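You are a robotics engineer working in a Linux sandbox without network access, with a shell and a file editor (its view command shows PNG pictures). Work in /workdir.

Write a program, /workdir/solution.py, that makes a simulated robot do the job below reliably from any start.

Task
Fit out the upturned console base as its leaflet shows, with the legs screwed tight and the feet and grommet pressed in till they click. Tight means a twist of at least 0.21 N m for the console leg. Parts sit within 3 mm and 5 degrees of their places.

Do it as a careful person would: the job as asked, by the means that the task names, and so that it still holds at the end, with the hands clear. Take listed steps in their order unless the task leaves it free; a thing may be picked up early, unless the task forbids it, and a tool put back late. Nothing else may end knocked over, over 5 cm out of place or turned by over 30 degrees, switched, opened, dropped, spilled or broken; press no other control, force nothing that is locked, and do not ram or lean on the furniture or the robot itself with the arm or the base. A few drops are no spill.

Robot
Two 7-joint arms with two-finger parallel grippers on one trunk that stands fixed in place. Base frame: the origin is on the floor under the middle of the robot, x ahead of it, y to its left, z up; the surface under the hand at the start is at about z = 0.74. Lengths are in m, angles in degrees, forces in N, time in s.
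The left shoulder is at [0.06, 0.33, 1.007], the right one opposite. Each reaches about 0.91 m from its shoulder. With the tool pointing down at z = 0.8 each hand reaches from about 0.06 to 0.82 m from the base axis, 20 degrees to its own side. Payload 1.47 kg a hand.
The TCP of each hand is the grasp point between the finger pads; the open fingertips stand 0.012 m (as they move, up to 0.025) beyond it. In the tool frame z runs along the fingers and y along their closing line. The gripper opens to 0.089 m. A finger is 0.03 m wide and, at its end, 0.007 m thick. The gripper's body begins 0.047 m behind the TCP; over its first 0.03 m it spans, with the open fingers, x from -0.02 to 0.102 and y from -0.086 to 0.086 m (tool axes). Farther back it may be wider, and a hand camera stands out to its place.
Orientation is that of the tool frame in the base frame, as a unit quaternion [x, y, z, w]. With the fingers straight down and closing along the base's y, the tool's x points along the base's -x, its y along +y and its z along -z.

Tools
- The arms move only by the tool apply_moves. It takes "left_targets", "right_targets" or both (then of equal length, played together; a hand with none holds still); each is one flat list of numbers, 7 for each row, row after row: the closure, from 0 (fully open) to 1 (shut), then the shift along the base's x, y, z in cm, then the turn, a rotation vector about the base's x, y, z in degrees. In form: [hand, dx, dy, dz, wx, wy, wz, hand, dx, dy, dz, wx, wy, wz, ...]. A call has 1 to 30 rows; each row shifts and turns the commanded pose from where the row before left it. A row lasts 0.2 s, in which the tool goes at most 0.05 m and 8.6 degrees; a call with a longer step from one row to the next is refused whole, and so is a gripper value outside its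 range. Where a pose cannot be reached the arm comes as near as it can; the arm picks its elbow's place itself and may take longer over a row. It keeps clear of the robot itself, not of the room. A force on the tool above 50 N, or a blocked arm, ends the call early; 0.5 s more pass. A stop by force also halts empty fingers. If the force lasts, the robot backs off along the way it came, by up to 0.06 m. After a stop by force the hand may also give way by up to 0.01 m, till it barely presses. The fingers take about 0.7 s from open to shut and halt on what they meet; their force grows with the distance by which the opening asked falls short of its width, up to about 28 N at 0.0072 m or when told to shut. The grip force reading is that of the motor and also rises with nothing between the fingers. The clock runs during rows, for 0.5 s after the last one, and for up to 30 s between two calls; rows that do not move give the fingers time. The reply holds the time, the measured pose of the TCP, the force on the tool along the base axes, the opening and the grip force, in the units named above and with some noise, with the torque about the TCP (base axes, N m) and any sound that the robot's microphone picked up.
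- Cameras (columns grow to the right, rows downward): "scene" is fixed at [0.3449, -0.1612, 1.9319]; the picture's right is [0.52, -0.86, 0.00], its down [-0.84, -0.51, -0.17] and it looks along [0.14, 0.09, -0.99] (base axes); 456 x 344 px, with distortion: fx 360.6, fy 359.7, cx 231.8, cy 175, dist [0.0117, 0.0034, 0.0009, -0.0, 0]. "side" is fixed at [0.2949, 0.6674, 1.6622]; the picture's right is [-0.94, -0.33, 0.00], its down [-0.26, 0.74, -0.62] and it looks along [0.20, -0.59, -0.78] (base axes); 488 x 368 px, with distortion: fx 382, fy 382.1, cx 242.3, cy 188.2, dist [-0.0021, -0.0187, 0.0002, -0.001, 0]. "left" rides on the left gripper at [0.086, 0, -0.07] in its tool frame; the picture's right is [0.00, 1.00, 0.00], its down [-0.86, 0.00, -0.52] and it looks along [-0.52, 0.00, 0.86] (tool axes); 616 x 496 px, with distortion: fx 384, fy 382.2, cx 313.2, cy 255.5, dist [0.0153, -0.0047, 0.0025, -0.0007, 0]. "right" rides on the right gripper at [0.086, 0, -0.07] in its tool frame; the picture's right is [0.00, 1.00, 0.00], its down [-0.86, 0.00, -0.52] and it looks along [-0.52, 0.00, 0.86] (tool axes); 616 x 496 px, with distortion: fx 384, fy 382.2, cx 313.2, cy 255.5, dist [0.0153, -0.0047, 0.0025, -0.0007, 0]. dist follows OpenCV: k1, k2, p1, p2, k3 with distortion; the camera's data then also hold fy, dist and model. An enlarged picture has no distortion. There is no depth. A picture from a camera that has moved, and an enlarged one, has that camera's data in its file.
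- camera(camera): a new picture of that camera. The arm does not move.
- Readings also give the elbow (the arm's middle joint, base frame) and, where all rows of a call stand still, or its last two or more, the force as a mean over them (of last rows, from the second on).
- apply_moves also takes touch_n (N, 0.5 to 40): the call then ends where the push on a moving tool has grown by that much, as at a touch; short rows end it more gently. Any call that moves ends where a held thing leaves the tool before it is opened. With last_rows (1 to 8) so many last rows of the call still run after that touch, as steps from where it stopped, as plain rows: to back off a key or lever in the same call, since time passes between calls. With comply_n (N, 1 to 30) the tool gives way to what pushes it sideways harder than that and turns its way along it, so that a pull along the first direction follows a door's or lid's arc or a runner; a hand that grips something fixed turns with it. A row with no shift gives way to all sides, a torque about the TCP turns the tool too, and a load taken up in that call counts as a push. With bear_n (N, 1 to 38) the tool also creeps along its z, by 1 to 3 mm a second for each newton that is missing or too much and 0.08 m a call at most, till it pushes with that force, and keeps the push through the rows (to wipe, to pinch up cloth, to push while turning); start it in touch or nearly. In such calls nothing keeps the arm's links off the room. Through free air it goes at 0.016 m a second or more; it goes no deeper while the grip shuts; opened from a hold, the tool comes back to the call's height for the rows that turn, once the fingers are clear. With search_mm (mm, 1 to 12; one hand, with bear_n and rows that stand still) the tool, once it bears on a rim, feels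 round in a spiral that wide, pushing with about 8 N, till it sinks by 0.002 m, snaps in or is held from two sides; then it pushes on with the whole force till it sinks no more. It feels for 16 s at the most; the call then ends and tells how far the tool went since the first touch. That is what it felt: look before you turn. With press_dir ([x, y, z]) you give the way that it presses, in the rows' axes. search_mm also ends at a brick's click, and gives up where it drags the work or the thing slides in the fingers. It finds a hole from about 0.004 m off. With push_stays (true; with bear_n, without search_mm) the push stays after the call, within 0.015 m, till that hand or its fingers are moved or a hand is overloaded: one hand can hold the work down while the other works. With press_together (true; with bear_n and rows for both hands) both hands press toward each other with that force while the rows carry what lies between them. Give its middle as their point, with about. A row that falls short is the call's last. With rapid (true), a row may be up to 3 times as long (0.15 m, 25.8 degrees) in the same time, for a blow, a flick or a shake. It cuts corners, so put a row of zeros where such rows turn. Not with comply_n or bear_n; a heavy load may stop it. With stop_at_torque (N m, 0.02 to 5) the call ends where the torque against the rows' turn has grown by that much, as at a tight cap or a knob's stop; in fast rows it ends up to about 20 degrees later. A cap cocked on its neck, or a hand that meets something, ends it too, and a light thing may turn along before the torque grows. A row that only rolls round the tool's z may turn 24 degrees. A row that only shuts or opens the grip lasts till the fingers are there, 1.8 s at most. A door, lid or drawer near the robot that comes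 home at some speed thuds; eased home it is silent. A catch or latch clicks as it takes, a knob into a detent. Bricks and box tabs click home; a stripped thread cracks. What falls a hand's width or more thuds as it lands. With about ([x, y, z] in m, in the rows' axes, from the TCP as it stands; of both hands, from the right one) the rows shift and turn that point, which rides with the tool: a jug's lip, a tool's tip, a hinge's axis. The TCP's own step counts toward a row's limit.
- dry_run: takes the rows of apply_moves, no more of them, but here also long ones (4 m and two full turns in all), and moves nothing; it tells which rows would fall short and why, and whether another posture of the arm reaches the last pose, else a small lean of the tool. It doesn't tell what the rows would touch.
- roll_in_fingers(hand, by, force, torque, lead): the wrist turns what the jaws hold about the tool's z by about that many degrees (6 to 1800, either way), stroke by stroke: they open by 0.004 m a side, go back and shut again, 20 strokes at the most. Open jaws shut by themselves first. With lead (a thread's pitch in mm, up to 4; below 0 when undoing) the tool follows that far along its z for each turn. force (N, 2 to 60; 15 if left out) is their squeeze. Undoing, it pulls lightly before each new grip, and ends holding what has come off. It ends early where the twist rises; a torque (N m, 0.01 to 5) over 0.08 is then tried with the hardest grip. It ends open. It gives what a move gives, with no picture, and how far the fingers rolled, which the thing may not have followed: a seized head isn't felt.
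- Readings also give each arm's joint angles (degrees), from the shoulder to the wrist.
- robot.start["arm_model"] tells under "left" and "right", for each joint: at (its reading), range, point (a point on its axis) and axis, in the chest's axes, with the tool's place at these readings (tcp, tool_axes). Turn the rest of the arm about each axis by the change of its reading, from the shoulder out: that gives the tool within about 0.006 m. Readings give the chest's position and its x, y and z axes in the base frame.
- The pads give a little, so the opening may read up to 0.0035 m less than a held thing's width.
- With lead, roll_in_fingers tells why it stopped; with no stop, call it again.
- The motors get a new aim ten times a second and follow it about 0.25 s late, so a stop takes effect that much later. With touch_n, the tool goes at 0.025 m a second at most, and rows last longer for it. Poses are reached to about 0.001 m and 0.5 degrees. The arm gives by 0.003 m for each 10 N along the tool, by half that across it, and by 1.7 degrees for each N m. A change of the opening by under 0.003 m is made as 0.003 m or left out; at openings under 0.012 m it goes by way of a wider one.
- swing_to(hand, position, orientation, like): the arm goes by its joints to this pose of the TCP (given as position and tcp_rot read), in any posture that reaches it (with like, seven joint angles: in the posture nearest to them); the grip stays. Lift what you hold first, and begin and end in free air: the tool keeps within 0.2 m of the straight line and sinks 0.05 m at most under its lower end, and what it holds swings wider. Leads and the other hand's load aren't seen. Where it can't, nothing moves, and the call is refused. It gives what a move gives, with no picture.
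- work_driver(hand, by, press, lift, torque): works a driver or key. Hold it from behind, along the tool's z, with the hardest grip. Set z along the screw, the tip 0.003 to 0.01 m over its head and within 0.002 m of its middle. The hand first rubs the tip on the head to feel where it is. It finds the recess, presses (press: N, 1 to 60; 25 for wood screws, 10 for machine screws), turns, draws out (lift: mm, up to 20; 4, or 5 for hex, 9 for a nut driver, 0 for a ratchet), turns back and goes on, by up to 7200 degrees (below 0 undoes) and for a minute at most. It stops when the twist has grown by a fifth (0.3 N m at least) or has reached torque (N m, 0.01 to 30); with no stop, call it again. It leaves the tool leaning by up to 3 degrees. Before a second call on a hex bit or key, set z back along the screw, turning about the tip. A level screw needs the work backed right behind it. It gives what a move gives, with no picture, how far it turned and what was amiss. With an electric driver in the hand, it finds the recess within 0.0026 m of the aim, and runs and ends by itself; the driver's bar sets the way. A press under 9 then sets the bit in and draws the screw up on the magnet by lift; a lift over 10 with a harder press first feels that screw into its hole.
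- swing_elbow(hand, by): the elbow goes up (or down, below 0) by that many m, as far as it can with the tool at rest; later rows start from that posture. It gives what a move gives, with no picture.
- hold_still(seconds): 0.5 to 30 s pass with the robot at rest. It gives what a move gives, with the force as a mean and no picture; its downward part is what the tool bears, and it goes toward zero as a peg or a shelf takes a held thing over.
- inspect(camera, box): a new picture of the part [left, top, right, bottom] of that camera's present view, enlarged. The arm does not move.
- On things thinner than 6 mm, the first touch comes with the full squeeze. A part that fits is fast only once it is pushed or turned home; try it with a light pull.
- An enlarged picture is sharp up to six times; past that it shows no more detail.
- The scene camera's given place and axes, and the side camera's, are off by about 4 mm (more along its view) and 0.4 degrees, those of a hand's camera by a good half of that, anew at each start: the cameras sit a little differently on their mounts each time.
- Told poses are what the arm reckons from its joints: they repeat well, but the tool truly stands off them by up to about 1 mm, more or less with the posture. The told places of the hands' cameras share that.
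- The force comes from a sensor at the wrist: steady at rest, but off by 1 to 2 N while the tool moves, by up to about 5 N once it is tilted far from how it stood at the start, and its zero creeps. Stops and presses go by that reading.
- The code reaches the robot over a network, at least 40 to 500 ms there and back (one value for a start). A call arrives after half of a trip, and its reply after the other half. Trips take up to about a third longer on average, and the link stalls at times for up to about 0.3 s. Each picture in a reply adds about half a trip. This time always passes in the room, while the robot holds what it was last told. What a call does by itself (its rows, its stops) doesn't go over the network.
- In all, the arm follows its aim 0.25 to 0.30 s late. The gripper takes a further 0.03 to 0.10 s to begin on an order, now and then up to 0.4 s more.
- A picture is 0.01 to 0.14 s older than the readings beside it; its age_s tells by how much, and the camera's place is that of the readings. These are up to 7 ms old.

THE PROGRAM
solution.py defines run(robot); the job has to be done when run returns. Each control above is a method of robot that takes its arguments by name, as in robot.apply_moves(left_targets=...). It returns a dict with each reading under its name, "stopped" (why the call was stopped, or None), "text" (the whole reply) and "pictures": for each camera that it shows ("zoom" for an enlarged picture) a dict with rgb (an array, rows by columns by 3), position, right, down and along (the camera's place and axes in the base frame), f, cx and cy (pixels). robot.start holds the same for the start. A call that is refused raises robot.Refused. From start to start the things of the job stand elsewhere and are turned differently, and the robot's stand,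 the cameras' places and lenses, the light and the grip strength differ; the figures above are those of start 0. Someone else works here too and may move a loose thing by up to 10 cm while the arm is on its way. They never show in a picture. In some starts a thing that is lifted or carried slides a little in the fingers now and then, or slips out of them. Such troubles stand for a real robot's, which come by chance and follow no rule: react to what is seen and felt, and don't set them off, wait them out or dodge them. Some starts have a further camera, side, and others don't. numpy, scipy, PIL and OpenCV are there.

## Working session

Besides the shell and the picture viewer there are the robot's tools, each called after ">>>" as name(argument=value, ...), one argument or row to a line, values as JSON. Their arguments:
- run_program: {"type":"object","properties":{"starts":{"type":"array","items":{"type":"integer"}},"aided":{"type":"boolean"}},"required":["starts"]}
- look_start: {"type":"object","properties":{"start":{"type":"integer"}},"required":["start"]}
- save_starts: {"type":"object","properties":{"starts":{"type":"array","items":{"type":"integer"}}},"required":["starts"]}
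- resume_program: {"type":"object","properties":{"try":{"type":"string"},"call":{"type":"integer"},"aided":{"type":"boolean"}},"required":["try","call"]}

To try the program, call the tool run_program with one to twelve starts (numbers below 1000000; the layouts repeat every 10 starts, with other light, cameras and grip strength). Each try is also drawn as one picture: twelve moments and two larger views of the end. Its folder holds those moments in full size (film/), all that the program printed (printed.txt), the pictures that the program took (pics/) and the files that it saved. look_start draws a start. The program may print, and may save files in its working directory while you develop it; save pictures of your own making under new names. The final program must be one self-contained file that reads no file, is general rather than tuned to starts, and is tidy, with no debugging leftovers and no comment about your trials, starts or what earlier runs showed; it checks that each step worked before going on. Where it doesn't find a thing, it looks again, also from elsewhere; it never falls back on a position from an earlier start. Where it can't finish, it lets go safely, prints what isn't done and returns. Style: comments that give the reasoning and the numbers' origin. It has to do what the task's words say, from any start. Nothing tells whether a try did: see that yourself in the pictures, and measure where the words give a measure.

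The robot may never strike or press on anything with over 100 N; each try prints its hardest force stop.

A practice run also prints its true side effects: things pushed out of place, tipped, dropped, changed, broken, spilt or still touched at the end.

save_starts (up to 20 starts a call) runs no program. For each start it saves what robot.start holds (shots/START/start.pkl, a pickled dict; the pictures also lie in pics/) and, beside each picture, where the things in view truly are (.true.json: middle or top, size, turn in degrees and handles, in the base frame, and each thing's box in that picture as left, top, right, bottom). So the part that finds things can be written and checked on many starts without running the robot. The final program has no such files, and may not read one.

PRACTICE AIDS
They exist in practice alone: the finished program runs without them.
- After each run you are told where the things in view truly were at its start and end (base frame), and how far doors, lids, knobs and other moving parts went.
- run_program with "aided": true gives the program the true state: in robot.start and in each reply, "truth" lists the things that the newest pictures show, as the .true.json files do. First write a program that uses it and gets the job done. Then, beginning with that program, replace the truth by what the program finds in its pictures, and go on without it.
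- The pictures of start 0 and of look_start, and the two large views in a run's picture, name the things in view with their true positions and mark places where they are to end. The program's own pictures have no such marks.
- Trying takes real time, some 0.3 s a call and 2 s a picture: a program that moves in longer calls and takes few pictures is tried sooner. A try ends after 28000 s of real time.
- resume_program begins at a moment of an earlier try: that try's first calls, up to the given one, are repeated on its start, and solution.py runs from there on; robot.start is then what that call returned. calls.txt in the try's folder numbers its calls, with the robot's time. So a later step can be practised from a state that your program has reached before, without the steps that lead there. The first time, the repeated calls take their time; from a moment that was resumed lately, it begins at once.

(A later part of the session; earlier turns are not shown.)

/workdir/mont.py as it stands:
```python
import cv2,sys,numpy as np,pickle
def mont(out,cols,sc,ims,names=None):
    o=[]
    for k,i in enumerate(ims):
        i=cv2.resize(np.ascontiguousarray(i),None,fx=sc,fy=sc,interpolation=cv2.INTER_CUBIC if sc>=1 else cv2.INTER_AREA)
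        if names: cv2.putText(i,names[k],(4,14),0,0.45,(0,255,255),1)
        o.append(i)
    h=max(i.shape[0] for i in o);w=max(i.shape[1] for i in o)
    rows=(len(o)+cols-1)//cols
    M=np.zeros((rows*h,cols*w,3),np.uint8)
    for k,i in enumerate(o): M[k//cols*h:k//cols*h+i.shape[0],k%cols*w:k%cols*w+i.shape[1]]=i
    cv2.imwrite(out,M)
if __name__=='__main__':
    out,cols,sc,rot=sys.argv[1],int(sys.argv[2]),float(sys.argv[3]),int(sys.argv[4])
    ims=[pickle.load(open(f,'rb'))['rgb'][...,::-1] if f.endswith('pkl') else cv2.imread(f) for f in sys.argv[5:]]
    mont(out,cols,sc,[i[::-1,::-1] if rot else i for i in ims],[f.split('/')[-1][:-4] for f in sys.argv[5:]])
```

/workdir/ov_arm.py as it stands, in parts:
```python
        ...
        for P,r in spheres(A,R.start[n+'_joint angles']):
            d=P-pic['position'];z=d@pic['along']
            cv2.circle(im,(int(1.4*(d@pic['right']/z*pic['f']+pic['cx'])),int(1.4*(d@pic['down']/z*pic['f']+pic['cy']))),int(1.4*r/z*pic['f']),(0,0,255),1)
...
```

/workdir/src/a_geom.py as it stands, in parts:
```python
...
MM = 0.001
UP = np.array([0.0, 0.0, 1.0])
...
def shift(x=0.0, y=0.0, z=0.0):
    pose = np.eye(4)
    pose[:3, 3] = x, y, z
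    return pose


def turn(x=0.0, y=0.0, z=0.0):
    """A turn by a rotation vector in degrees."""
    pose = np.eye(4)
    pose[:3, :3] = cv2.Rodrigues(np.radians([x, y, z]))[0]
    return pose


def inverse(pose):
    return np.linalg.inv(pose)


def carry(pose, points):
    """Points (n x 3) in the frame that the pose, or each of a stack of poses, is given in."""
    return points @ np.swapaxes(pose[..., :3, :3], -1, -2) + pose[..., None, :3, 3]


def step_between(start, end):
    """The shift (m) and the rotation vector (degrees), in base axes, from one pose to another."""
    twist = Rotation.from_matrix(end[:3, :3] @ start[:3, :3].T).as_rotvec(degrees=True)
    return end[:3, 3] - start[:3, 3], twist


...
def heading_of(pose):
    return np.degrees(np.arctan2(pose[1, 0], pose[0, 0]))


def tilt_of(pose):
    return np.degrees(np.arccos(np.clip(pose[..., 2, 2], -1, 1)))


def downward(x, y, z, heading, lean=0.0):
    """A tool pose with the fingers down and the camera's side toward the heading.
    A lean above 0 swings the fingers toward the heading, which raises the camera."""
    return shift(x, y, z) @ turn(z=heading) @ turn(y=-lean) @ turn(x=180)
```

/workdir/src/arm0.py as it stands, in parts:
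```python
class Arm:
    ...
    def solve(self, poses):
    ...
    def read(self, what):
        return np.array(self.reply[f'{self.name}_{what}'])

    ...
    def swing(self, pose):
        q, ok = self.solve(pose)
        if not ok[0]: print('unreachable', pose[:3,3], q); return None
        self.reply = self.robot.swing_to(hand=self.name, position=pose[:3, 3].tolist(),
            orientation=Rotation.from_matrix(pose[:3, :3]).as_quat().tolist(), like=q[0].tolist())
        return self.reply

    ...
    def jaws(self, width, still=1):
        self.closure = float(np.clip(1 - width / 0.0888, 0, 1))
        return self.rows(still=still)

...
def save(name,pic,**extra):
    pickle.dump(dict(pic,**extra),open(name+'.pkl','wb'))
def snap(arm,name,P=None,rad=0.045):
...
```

View /workdir/v/a.png

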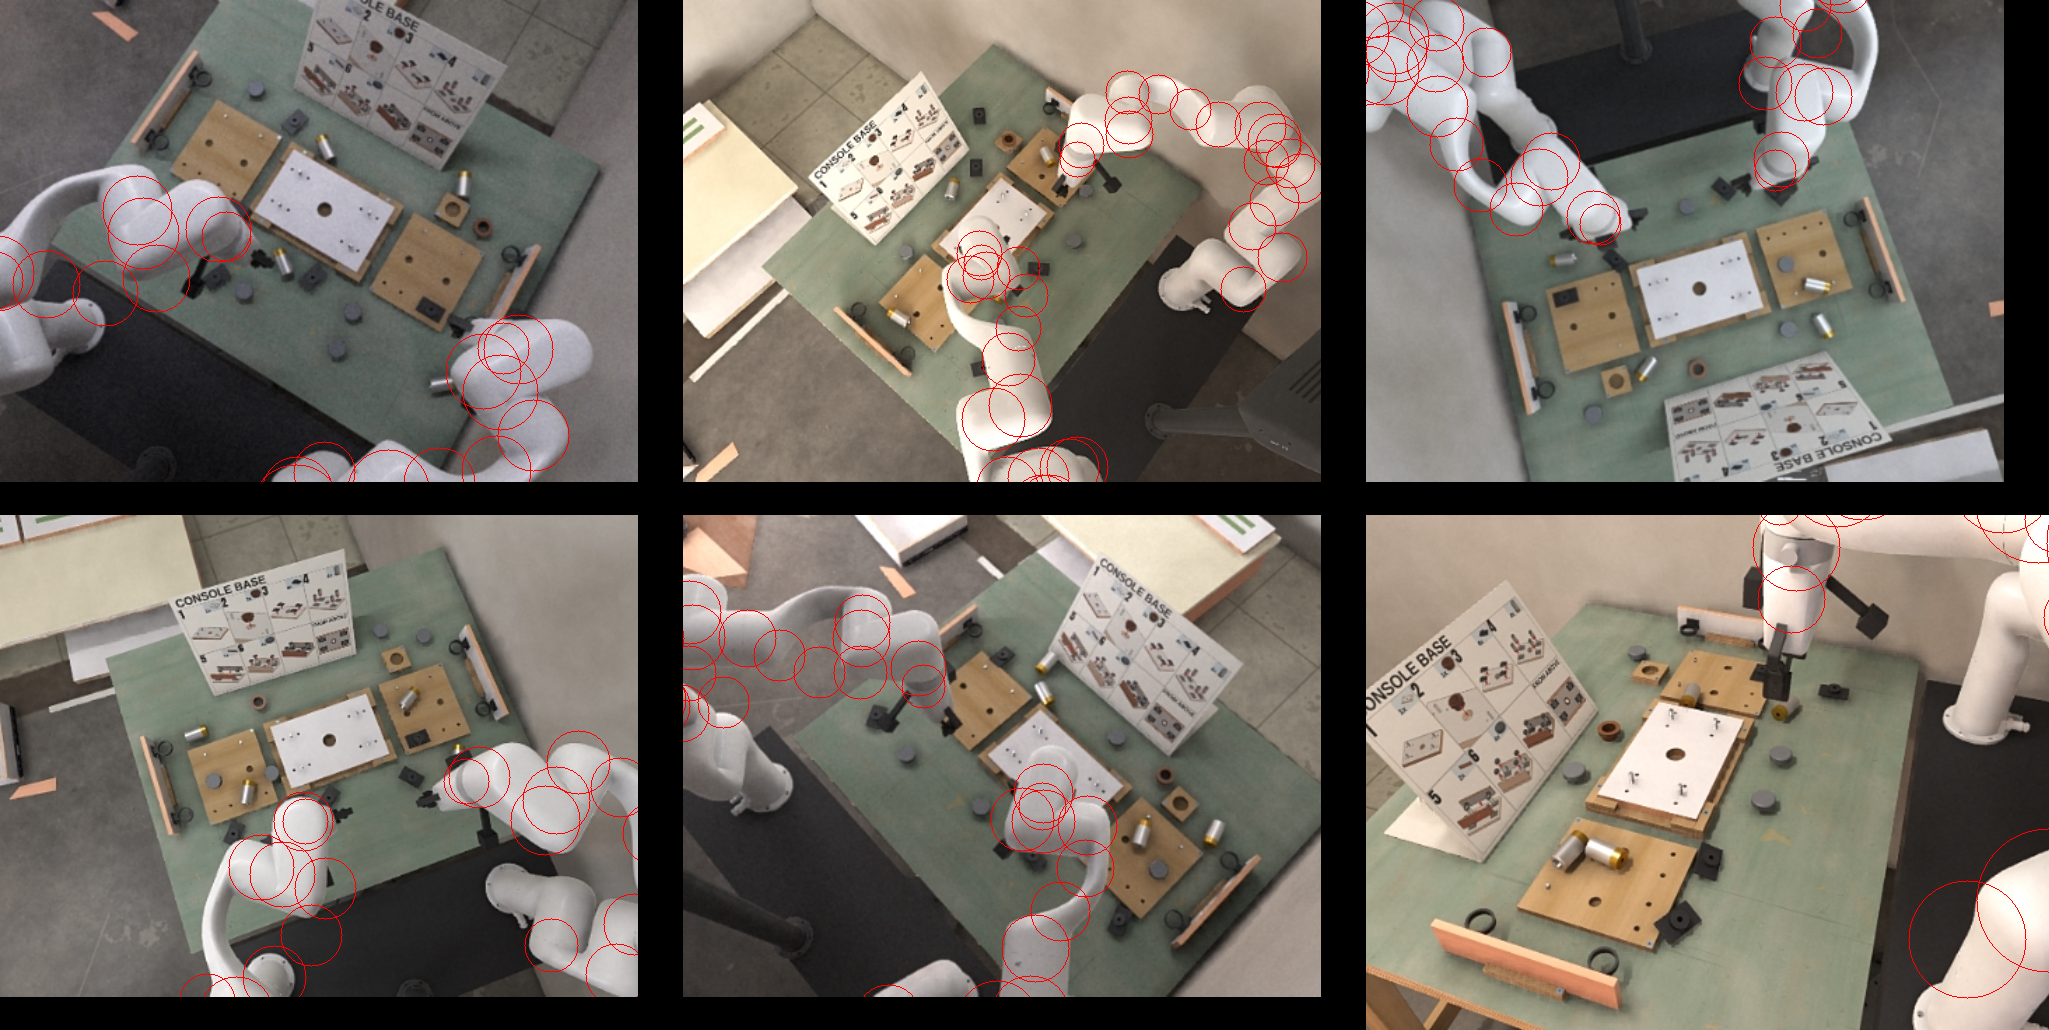

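```bash
cd /workdir; cat > src/b_shapes.py <<'E'
# ---------------------------------------------------------------- shapes

def box(x, y, z):
    """The corners of a box with these spans (mm)."""
    return np.array(list(itertools.product(x, y, z))) * MM


def lathe(*profile, at=(0, 0)):
    """The corners of a round body about z, from (radius, height) pairs in mm."""
    angles = np.linspace(0, 2 * np.pi, 48 if profile[0][0] > 10 else 16, endpoint=False)
    return np.array([[at[0] + radius * np.cos(a), at[1] + radius * np.sin(a), height]
                     for radius, height in profile for a in angles]) * MM


class Shape:
    """A union of convex solids, with the rims of its holes, as points along its edges."""

    def __init__(self, solids, rims=(), spacing=3 * MM):
        self.solids, self.planes, rows = solids, [], []

        def add(start, end, one_face, other_face):
            length = np.linalg.norm(end - start)
            count = max(1, round(length / spacing))
            for share in (np.arange(count) + 0.5) / count:
                rows.append([start + share * (end - start), (end - start) / length, one_face, other_face])

        for corners in solids:
            hull = ConvexHull(corners)
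            self.planes.append(np.unique(hull.equations.round(6), axis=0))
            for face, neighbours in enumerate(hull.neighbors):
                for opposite, other in enumerate(neighbours):
                    normals = hull.equations[[face, other], :3]
                    if other > face and normals[0] @ normals[1] < 0.9999:
                        add(*corners[np.delete(hull.simplices[face], opposite)], *normals)
        for rim, facing in rims:
            for start, end in zip(rim, np.roll(rim, 1, axis=0)):
                add(start, end, facing * UP, facing * UP / 2)
        self.points, self.tangents, *self.faces = np.swapaxes(rows, 0, 1)
        self.sharp = np.sum(self.faces[0] * self.faces[1], axis=1) < 0.8
        self.corners = np.vstack(solids)

    def edges(self, eye):
        """Which edge points an eye at this place sees, and which of them lie on a solid's outline."""
        rays = eye - self.points
        one, other = (np.sum(normals * rays, axis=1) > 0 for normals in self.faces)
        seen = np.flatnonzero((one != other) | (one & self.sharp))
        for planes in self.planes if len(self.planes) > 1 else ():
            # Clip each ray to the solid, shrunk a little so that it does not hide its own edges.
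            outside = self.points[seen] @ planes[:, :3].T + planes[:, 3] + 0.1 * MM
            rate = rays[seen] @ planes[:, :3].T + 1e-12
            enters = np.where(rate < 0, -outside / rate, 0).max(axis=1)
            leaves = np.where(rate > 0, -outside / rate, 1).min(axis=1)
            seen = seen[enters >= leaves]
        return seen, (one != other)[seen]

    def lowest(self, pose):
        return carry(pose, self.corners)[:, 2].min()

    def resting(self, pose, height):
        """The pose, raised or lowered till the shape rests on a level at that height."""
        return shift(z=height - self.lowest(pose)) @ pose


STUDS = [(x, y) for x in (45, -45) for y in (95, -95)]
BASE = Shape([box((-90, 90), (-140, 140), (-0.2, 0))] + [lathe((4, 0), (4, 24), at=stud) for stud in STUDS],
             [(lathe((18.2, 0)), 1)]
             + [(lathe((3.3, 0), at=(x, y + side)), 1) for x, y in STUDS for side in (-22, 22)], spacing=6 * MM)
SHAPES = {
    'grommet': Shape([lathe((22, 1), (22, 11)), lathe((16, -11), (18, -9), (18, 1))],
                     [(lathe((14, 11)), 1), (lathe((14, -11)), -1)]),
    'plate': Shape([box((-31, 31), (-19, 19), (-4.5, 0.5)), lathe((14, 0.5), (14, 10.5))]
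                   + [lathe((3, -10.5), (3, -4.5), at=(x, 0)) for x in (-22, 22)],
                   [(lathe((4.4, 10.5)), 1), (lathe((4.4, -4.5)), -1)]),
    'leg': Shape([lathe((16, -30), (16, -18)), lathe((16, -18), (16, 27), (13, 30))],
                 [(lathe((4.3, -30)), -1), (lathe((8.2, 30)), 1)]),
    'plinth': Shape([box((-135, 135), (-6, 6), (-31, 31))]
                    + [lathe((21, -5), (21, 5), at=(x, 37)) for x in (-95, 95)]
                    + [box((x - 8, x + 8), (6, 17.5), (-5, 5)) for x in (-95, 95)]
                    + [box((x - 15, x + 15), (6, 8), (-13, 13)) for x in (-95, 95)],
                    [(lathe((17, 5 * up), at=(x, 37)), up) for x in (-95, 95) for up in (1, -1)], spacing=6 * MM),
    'foot': Shape([lathe((21, -2), (21, 9), (19, 11)), lathe((7, -11), (8, -10), (8, -2))]),
}


def fingertip(opening):
    """How far the fingertips stand beyond the TCP. The fingers ride on 55 mm links, which
    gives the stated 12 mm when open and 25 mm at the most."""
    return np.sqrt(0.055 ** 2 - (opening / 2 - 0.009) ** 2) - 0.030


def finger_solids(opening):
    """Pad, back and linkage of each finger, in the tool frame, as measured in side views."""
    half, tip = opening / 2 / MM, fingertip(opening) / MM
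    finger = [box((-15, 15), (half, half + 7), (tip - 39, tip)),
              box((-8, 8), (half + 7, half + 13.5), (tip - 45, tip - 9)),
              np.vstack([box((-14.5, 14.5), (half + 2, half + 18), (tip - 56, tip - 41)),
                         box((-14.5, 14.5), (13, 30), (-60, -50))]),
              np.vstack([box((-7, 7), (half + 8, half + 20), (tip - 56, tip - 42)),
                         box((-7, 7), (45, 54 + 0.75 * half), (tip - 75, tip - 65))])]
    return [corners * [1, side, 1] for corners in finger for side in (1, -1)]


E
cat > src/c_vision.py <<'E'
# ---------------------------------------------------------------- pictures

def sample(image, pixels):
    """The image's values at these pixels (rows x columns x 2); zero outside it."""
    return cv2.remap(image, pixels.astype(np.float32), None, cv2.INTER_LINEAR)


class View:
    """A picture of a hand's camera, without distortion, with its fingers masked out."""

    def __init__(self, picture, tool, opening, mount=np.eye(4), white=np.ones(3)):
        self.lens = np.array([[picture['f'], 0, picture['cx']],
                              [0, picture.get('fy', picture['f']), picture['cy']], [0, 0, 1]])
        self.told = shift(*picture['position'])
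        axes = np.transpose([picture['right'], picture['down'], picture['along']])
        self.told[:3, :3] = Rotation.from_matrix(axes).as_matrix()
        self.camera = self.told @ mount
        self.eye = self.camera[:3, 3]
        rgb = picture['rgb'] if 'dist' not in picture else cv2.undistort(picture['rgb'], self.lens, picture['dist'])
        self.rgb = (rgb / white).astype(np.float32)
        self.zoom = picture['f'] / 384

        fingers = self.silhouette(finger_solids(opening), tool)
        fingers[[0, -1]] = fingers[:, [0, -1]] = 1
        self.clear = 1 - cv2.dilate(fingers, np.ones((int(9 * self.zoom),) * 2)).astype(np.float32)

        # Slopes of brightness and of two colour differences, relative to the local brightness.
        # Colour counts more: a grey foot is about as bright as the green bench.
        red, green, blue = cv2.split(self.rgb)
        blur = 0.9 * self.zoom ** 0.5
        grey = (red + green + blue) / 3
        layers = cv2.merge([cv2.GaussianBlur(grey, (0, 0), blur),
                            cv2.GaussianBlur(2.5 * (green - (red + blue) / 2), (0, 0), 1.5 * blur),
                            cv2.GaussianBlur(0.7 * (red - blue), (0, 0), 1.5 * blur)])
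        self.level = cv2.GaussianBlur(grey, (0, 0), 3 * blur) + 20
        self.slopes = [cv2.Sobel(layers, -1, *order, scale=1 / 8) for order in ((1, 0), (0, 1))]

    def project(self, points):
        """The pixels of these points, and how many pixels a metre spans there."""
        local = (points - self.eye) @ self.camera[:3, :3]
        depth = np.maximum(local[..., 2], 0.005)
        return local[..., :2] / depth[..., None] * self.lens.diagonal()[:2] + self.lens[:2, 2], self.lens[0, 0] / depth

    def shows(self, points):
        return sample(self.clear, self.project(points)[0][None])[0] > 0.9

    def silhouette(self, solids, pose):
        mask = np.zeros(self.rgb.shape[:2], np.uint8)
        for corners in solids:
            pixels = self.project(carry(pose, corners))[0]
            cv2.fillConvexPoly(mask, cv2.convexHull(pixels.round().astype(np.int32)), 1)
        return mask

    def edges(self, shape, pose):
        """The shape's edge points that this view shows: place, pixel, scale, the edge's
        normal in the picture, and whether the point lies on an outline."""
        seen, outline = shape.edges((self.eye - pose[:3, 3]) @ pose[:3, :3])
        points = carry(pose, shape.points[seen])
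        pixels, scale = self.project(points)
        along = self.project(points + MM * shape.tangents[seen] @ pose[:3, :3].T)[0] - pixels
        length = np.linalg.norm(along, axis=1)
        normals = along[:, ::-1] * [1, -1] / (length[:, None] + 1e-9)
        keep = self.shows(points) & (length > 0.25 * MM * scale)
        return points[keep], pixels[keep], scale[keep], normals[keep], outline[keep]

    def contrast(self, pixels, normals):
        """At pixels (n x m x 2): the slope across each of the n edges, and how surely (0 to 1)
        an edge of that direction lies there."""
        right, down = (sample(slope, pixels) for slope in self.slopes)
        u, v = normals[:, 0, None, None], normals[:, 1, None, None]
        across, along = np.sum((right * u + down * v) ** 2, axis=2), np.sum((right * v - down * u) ** 2, axis=2)
        # The grain of a picture gives slopes of about 1 % a pixel.
        grain = (0.012 * sample(self.level, pixels) / self.zoom ** 0.5) ** 2
        return np.sqrt(across), across / (across + 4 * along + grain + 1e-6)

    def match(self, pixels, scale, normals, reach):
        """How far along its normal (m) each edge point is from the likeliest edge, and how sure that edge is."""
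        steps = np.linspace(-2.5, 2.5, 21)
        width = np.maximum(reach * scale, 0.7)
        slope, sure = self.contrast(pixels[:, None] + (width[:, None] * steps)[..., None] * normals[:, None], normals)
        before, here, after = slope[:, :-2], slope[:, 1:-1], slope[:, 2:]
        merit = sure[:, 1:-1] * (here >= before) * (here > after) * np.exp(-steps[1:-1] ** 2 / 4)
        best = np.arange(len(pixels)), np.argmax(merit * here ** 0.3, axis=1)
        between = (before[best] - after[best]) / (2 * (before[best] + after[best] - 2 * here[best]) - 1e-9)
        return (steps[best[1] + 1] + 0.25 * np.clip(between, -1, 1)) * width / scale, merit[best]


def fit(shape, pose, views, reaches=(3, 2, 1.3, 0.8, 0.6, 0.6), give=(10, 10, 10, 10, 10, 20)):
    """Moves the shape's edges onto those in the views, looking less far (mm) in each round.
    Give is how far the pose may be off along and about its own axes (mm, degrees).
    Returns the pose and the share of its edges that the views bear out."""
    spring = 0.6 * MM / (np.array(give) * np.repeat([MM, np.pi / 180], 3))
    gone, support = np.zeros(6), 0.0
    for reach in reaches:
        rows, gaps, merits, weights = [], [], [], []
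        for view in views:
            points, pixels, scale, normals, outline = view.edges(shape, pose)
            if len(points) < 10:
                continue
            gap, merit = view.match(pixels, scale, normals, reach * MM)
            slant = np.sum(normals * (pixels - view.lens[:2, 2]), axis=1) / view.lens[0, 0]
            way = np.c_[normals, -slant] @ view.camera[:3, :3].T @ pose[:3, :3]
            rows.append(np.c_[way, np.cross((points - pose[:3, 3]) @ pose[:3, :3], way)])
            gaps.append(gap), merits.append(merit), weights.append(np.where(outline, 1, 0.5))
        if not rows:
            return pose, 0.0
        rows, gaps, merits, weights = map(np.concatenate, (rows, gaps, merits, weights))
        change = np.zeros(6)
        for _ in range(4):
            trust = weights * merits / (1 + ((gaps - rows @ change) / (0.5 * reach * MM)) ** 2)
            change = np.linalg.solve(rows.T * trust @ rows + np.diag(spring ** 2),
                                     rows.T * trust @ gaps - spring ** 2 * gone)
        gone += change
        pose = pose @ shift(*change[:3]) @ turn(*np.degrees(change[3:]))
        support = np.average(merits, weights=weights)
    return pose, support


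def calibrate(views, base):
    """The camera's true seat on its mount and the base's pose, from views of the base
    taken with the hand turned and leant in different ways."""
    sightings = []
    for view in views:
        pose, support = fit(BASE, base, [view], reaches=(4, 3, 2, 1.3, 0.8, 0.6, 0.6), give=(10, 10, 5, 1, 1, 3))
        if support > 0.5:
            points, pixels, scale = view.edges(BASE, pose)[:3]
            sightings.append((view, carry(inverse(pose), points[::5]), pixels[::5], scale[::5, None]))

    def poses(x):
        return shift(*x[:3] * MM) @ turn(*x[3:6]), base @ shift(*x[6:9] * MM) @ turn(*x[9:])

    def misfit(x):
        mount, placed = poses(x)
        # The mount is known to about 2.5 mm and 0.25 degrees, and the base lies level.
        errors = [0.5 * x[:3] / 2.5, 0.5 * x[3:6] / 0.25, 0.5 * x[9:11] / 0.2]
        for view, points, pixels, scale in sightings:
            moved = carry(view.camera @ inverse(view.told @ mount) @ placed, points)
            errors.append(np.ravel((view.project(moved)[0] - pixels) / scale / MM))
        return np.concatenate(errors)

    result = least_squares(misfit, np.zeros(12), loss='soft_l1', f_scale=0.5)
    return (*poses(result.x), len(sightings), np.std(result.fun))


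E
cat > dev.py <<'E'
import pickle,numpy as np,cv2,glob,sys,time
from mont import mont
np.set_printoptions(precision=2,suppress=True,linewidth=170)
import os
for f in sorted(glob.glob('/workdir/src/?_*.py')): exec(compile(open(f).read(),f,'exec'))
def ld(f): return pickle.load(open(f,'rb'))
def view(f,mount=np.eye(4),white=np.ones(3)):
    p=ld(f);return View(p,p.get('tool',shift(z=5)),p.get('width',0.0888),mount,white)
def draw(v,items,im=None,gain=1.0):
    im=np.clip(v.rgb[...,::-1]*gain,0,255).astype(np.uint8).copy() if im is None else im
    for sh,T in items:
        P,px,s,n,o=v.edges(sh,T)
        for (u,w),oo in zip(px,o): cv2.circle(im,(int(round(u*16)),int(round(w*16))),10,(0,0,255) if oo else (0,255,255),-1,cv2.LINE_AA,4)
    return im
def desc(T): return f'{T[:3,3]*1000} head {heading_of(T):.1f} tilt {tilt_of(T):.1f}'
E
cat > c1.py <<'E'
from dev import *
ims=[]
for R,by,hands in(('runs/004_start0',-0.02,('left','right')),('runs/004_start6',0.03,('left','right')),('runs/005_start11',-0.12,('left',))):
    for h in hands:
        vs=[view(f'{R}/cal_{h}{k}.pkl') for k in range(6)];t=time.time()
        m,b,n,e=calibrate(vs,shift(0.585,by,0.77));print(R,h,m[:3,3]*1000,step_between(np.eye(4),m)[1],desc(b),n,e,time.time()-t)
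        np.save(f'{R}/mount_{h}.npy',m)
        print([round(fit(BASE,b,[view(f'{R}/cal_{h}{k}.pkl',m)])[1],2) for k in range(6)])
        v=view(f'{R}/cal_{h}0.pkl',m);p=ld(f'{R}/cal_{h}0.pkl')
        im=draw(v,[(BASE,b)]);im[v.clear<0.5,2]+=40;ims.append(im)
        F=Shape(finger_solids(0.0888)[:4]);o=[]
        for k in range(6):
            v=view(f'{R}/cal_{h}{k}.pkl',m);p=ld(f'{R}/cal_{h}{k}.pkl');v.clear[:420]=1
            T,s=fit(F,p['tool'],[v],reaches=(1.5,1,0.6,0.4,0.3),give=(3,3,3,.01,.01,.01));o.append(np.r_[(inverse(p['tool'])@T)[:3,3]*1000,s])
        print('  fingers',np.median(o,0),np.std(o,0))
v=view('runs/005_start11/plheld2.pkl',m);im=draw(v,[(SHAPES['plinth'],shift(0.5,-0.001,0.874)@turn(z=-90))]);im[v.clear<0.5,2]+=40;ims.append(im)
mont('v/a.png',3,1,ims)
E
python3 c1.py
```

```text
runs/004_start0 left [-0.57  3.09 -2.89] [ 0.24 -0.07 -0.33] [583.88 -18.79 768.36] head -0.0 tilt 0.1 6 0.10244217066401864 0.10852360725402832
[np.float64(0.86), np.float64(0.83), np.float64(0.85), np.float64(0.85), np.float64(0.86), np.float64(0.86)]
  fingers [-0.04 -0.82 -0.61  0.64] [0.86 0.94 0.3  0.04]
runs/004_start0 right [ 0.67 -0.85 -0.94] [0.01 0.17 0.11] [585.62 -19.68 770.28] head 0.0 tilt 0.1 6 0.08244138653877313 0.10666608810424805
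[np.float64(0.86), np.float64(0.84), np.float64(0.83), np.float64(0.85), np.float64(0.85), np.float64(0.85)]
  fingers [ 1.14 -0.03 -2.6   0.65] [0.72 0.54 0.25 0.04]
runs/004_start6 left [ 0.25  0.81 -3.3 ] [-0.13  0.1  -0.13] [586.02  30.   768.68] head 0.2 tilt 0.1 6 0.10292769777821316 0.11126327514648438
[np.float64(0.86), np.float64(0.84), np.float64(0.83), np.float64(0.86), np.float64(0.85), np.float64(0.84)]
  fingers [ 1.11  0.09 -0.61  0.66] [0.81 0.65 0.38 0.03]
runs/004_start6 right [ 1.07 -0.49  6.58] [-0.16  0.15 -0.16] [585.26  29.1  770.83] head 0.1 tilt 0.1 6 0.1373902561738797 0.0988473892211914
[np.float64(0.82), np.float64(0.84), np.float64(0.8), np.float64(0.83), np.float64(0.83), np.float64(0.81)]
  fingers [ 0.79  0.43 -2.21  0.64] [0.38 0.47 0.17 0.04]
runs/005_start11 left [ 0.23 -0.62  3.76] [-0.01  0.08 -0.16] [ 583.8  -119.29  767.99] head 0.1 tilt 0.0 6 0.14420032676997915 0.0974118709564209
[np.float64(0.83), np.float64(0.8), np.float64(0.84), np.float64(0.85), np.float64(0.9), np.float64(0.83)]
  fingers [ 0.18 -0.56 -0.48  0.66] [0.71 0.93 0.29 0.05]
```

View /workdir/v/a.png

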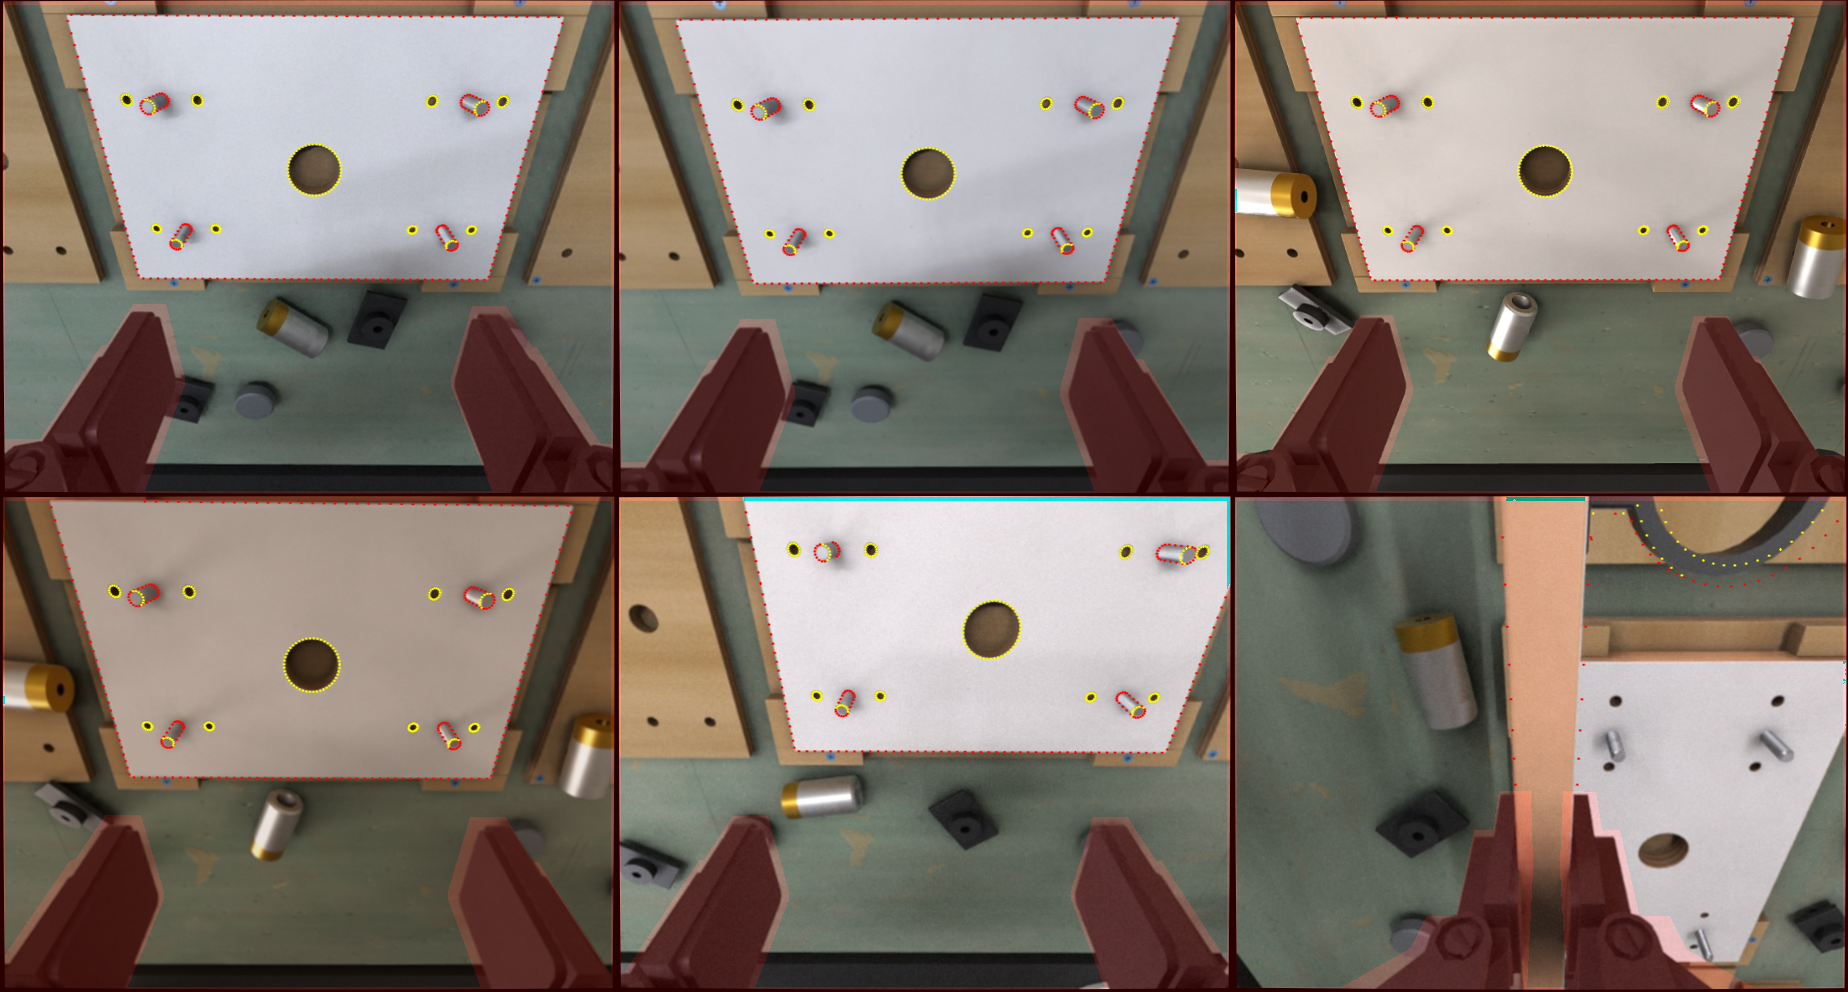

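```bash
cd /workdir; cat > t1.py <<'E'
def run(robot):
    L=Arm(robot,'left');R=Arm(robot,'right')
    base=[t for t in robot.start['truth'] if t['name']=='console base'][0]['centre']
    def sw(A,T):
        try: r=A.swing(T)
        except robot.Refused as e: print('refused',e);return
        if r and r['stopped']: print(T[:3,3],r['stopped'])
    sw(R,downward(0.40,-0.33,1.05,0))
    for A,s in((L,1),(R,-1)):
        for k,(h,lean,z,dx) in enumerate([(-s*165,0,0.93,0),(-s*80,0,0.96,0),(s*80,0,0.93,0),(0,0,0.98,0),(0,0,0.87,-0.055)]):
            sw(A,downward(base[0]+dx-0.02*(k<4),base[1]+s*0.04*(k<4),z,h,lean));A.rows(still=1);snap(A,f'cal_{A.name}{k}')
        A.jaws(0);A.rows([0,0,-0.065]);A.rows([0,0,-0.02],speed=0.008,touch_n=3);o=[(A.read('position')[2],A.read('force')[2])]
        for f in (3,10):
            A.rows(still=6,bear_n=f);o.append((A.read('position')[2],A.read('mean force')[2]))
        print(A.name,np.ravel(o));np.save('touch_'+A.name,o)
        A.rows([0,0,0.1]);A.jaws(0.0888)
        k=0
        for x,lean,ys in((0.46,0,(0.12,0.34)),(0.55,12,(0.34,0.12)),(0.66,25,(0.12,0.34))):
            for y in ys:
                sw(A,downward(x,base[1]+s*y,1.05,0,lean));A.rows(still=1);snap(A,f'sv_{A.name}{k}');k+=1
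        sw(A,downward(0.40,s*0.33,1.05,0))
E
cat src/a_geom.py src/arm0.py t1.py > solution.py
```

```text
(no output)
```

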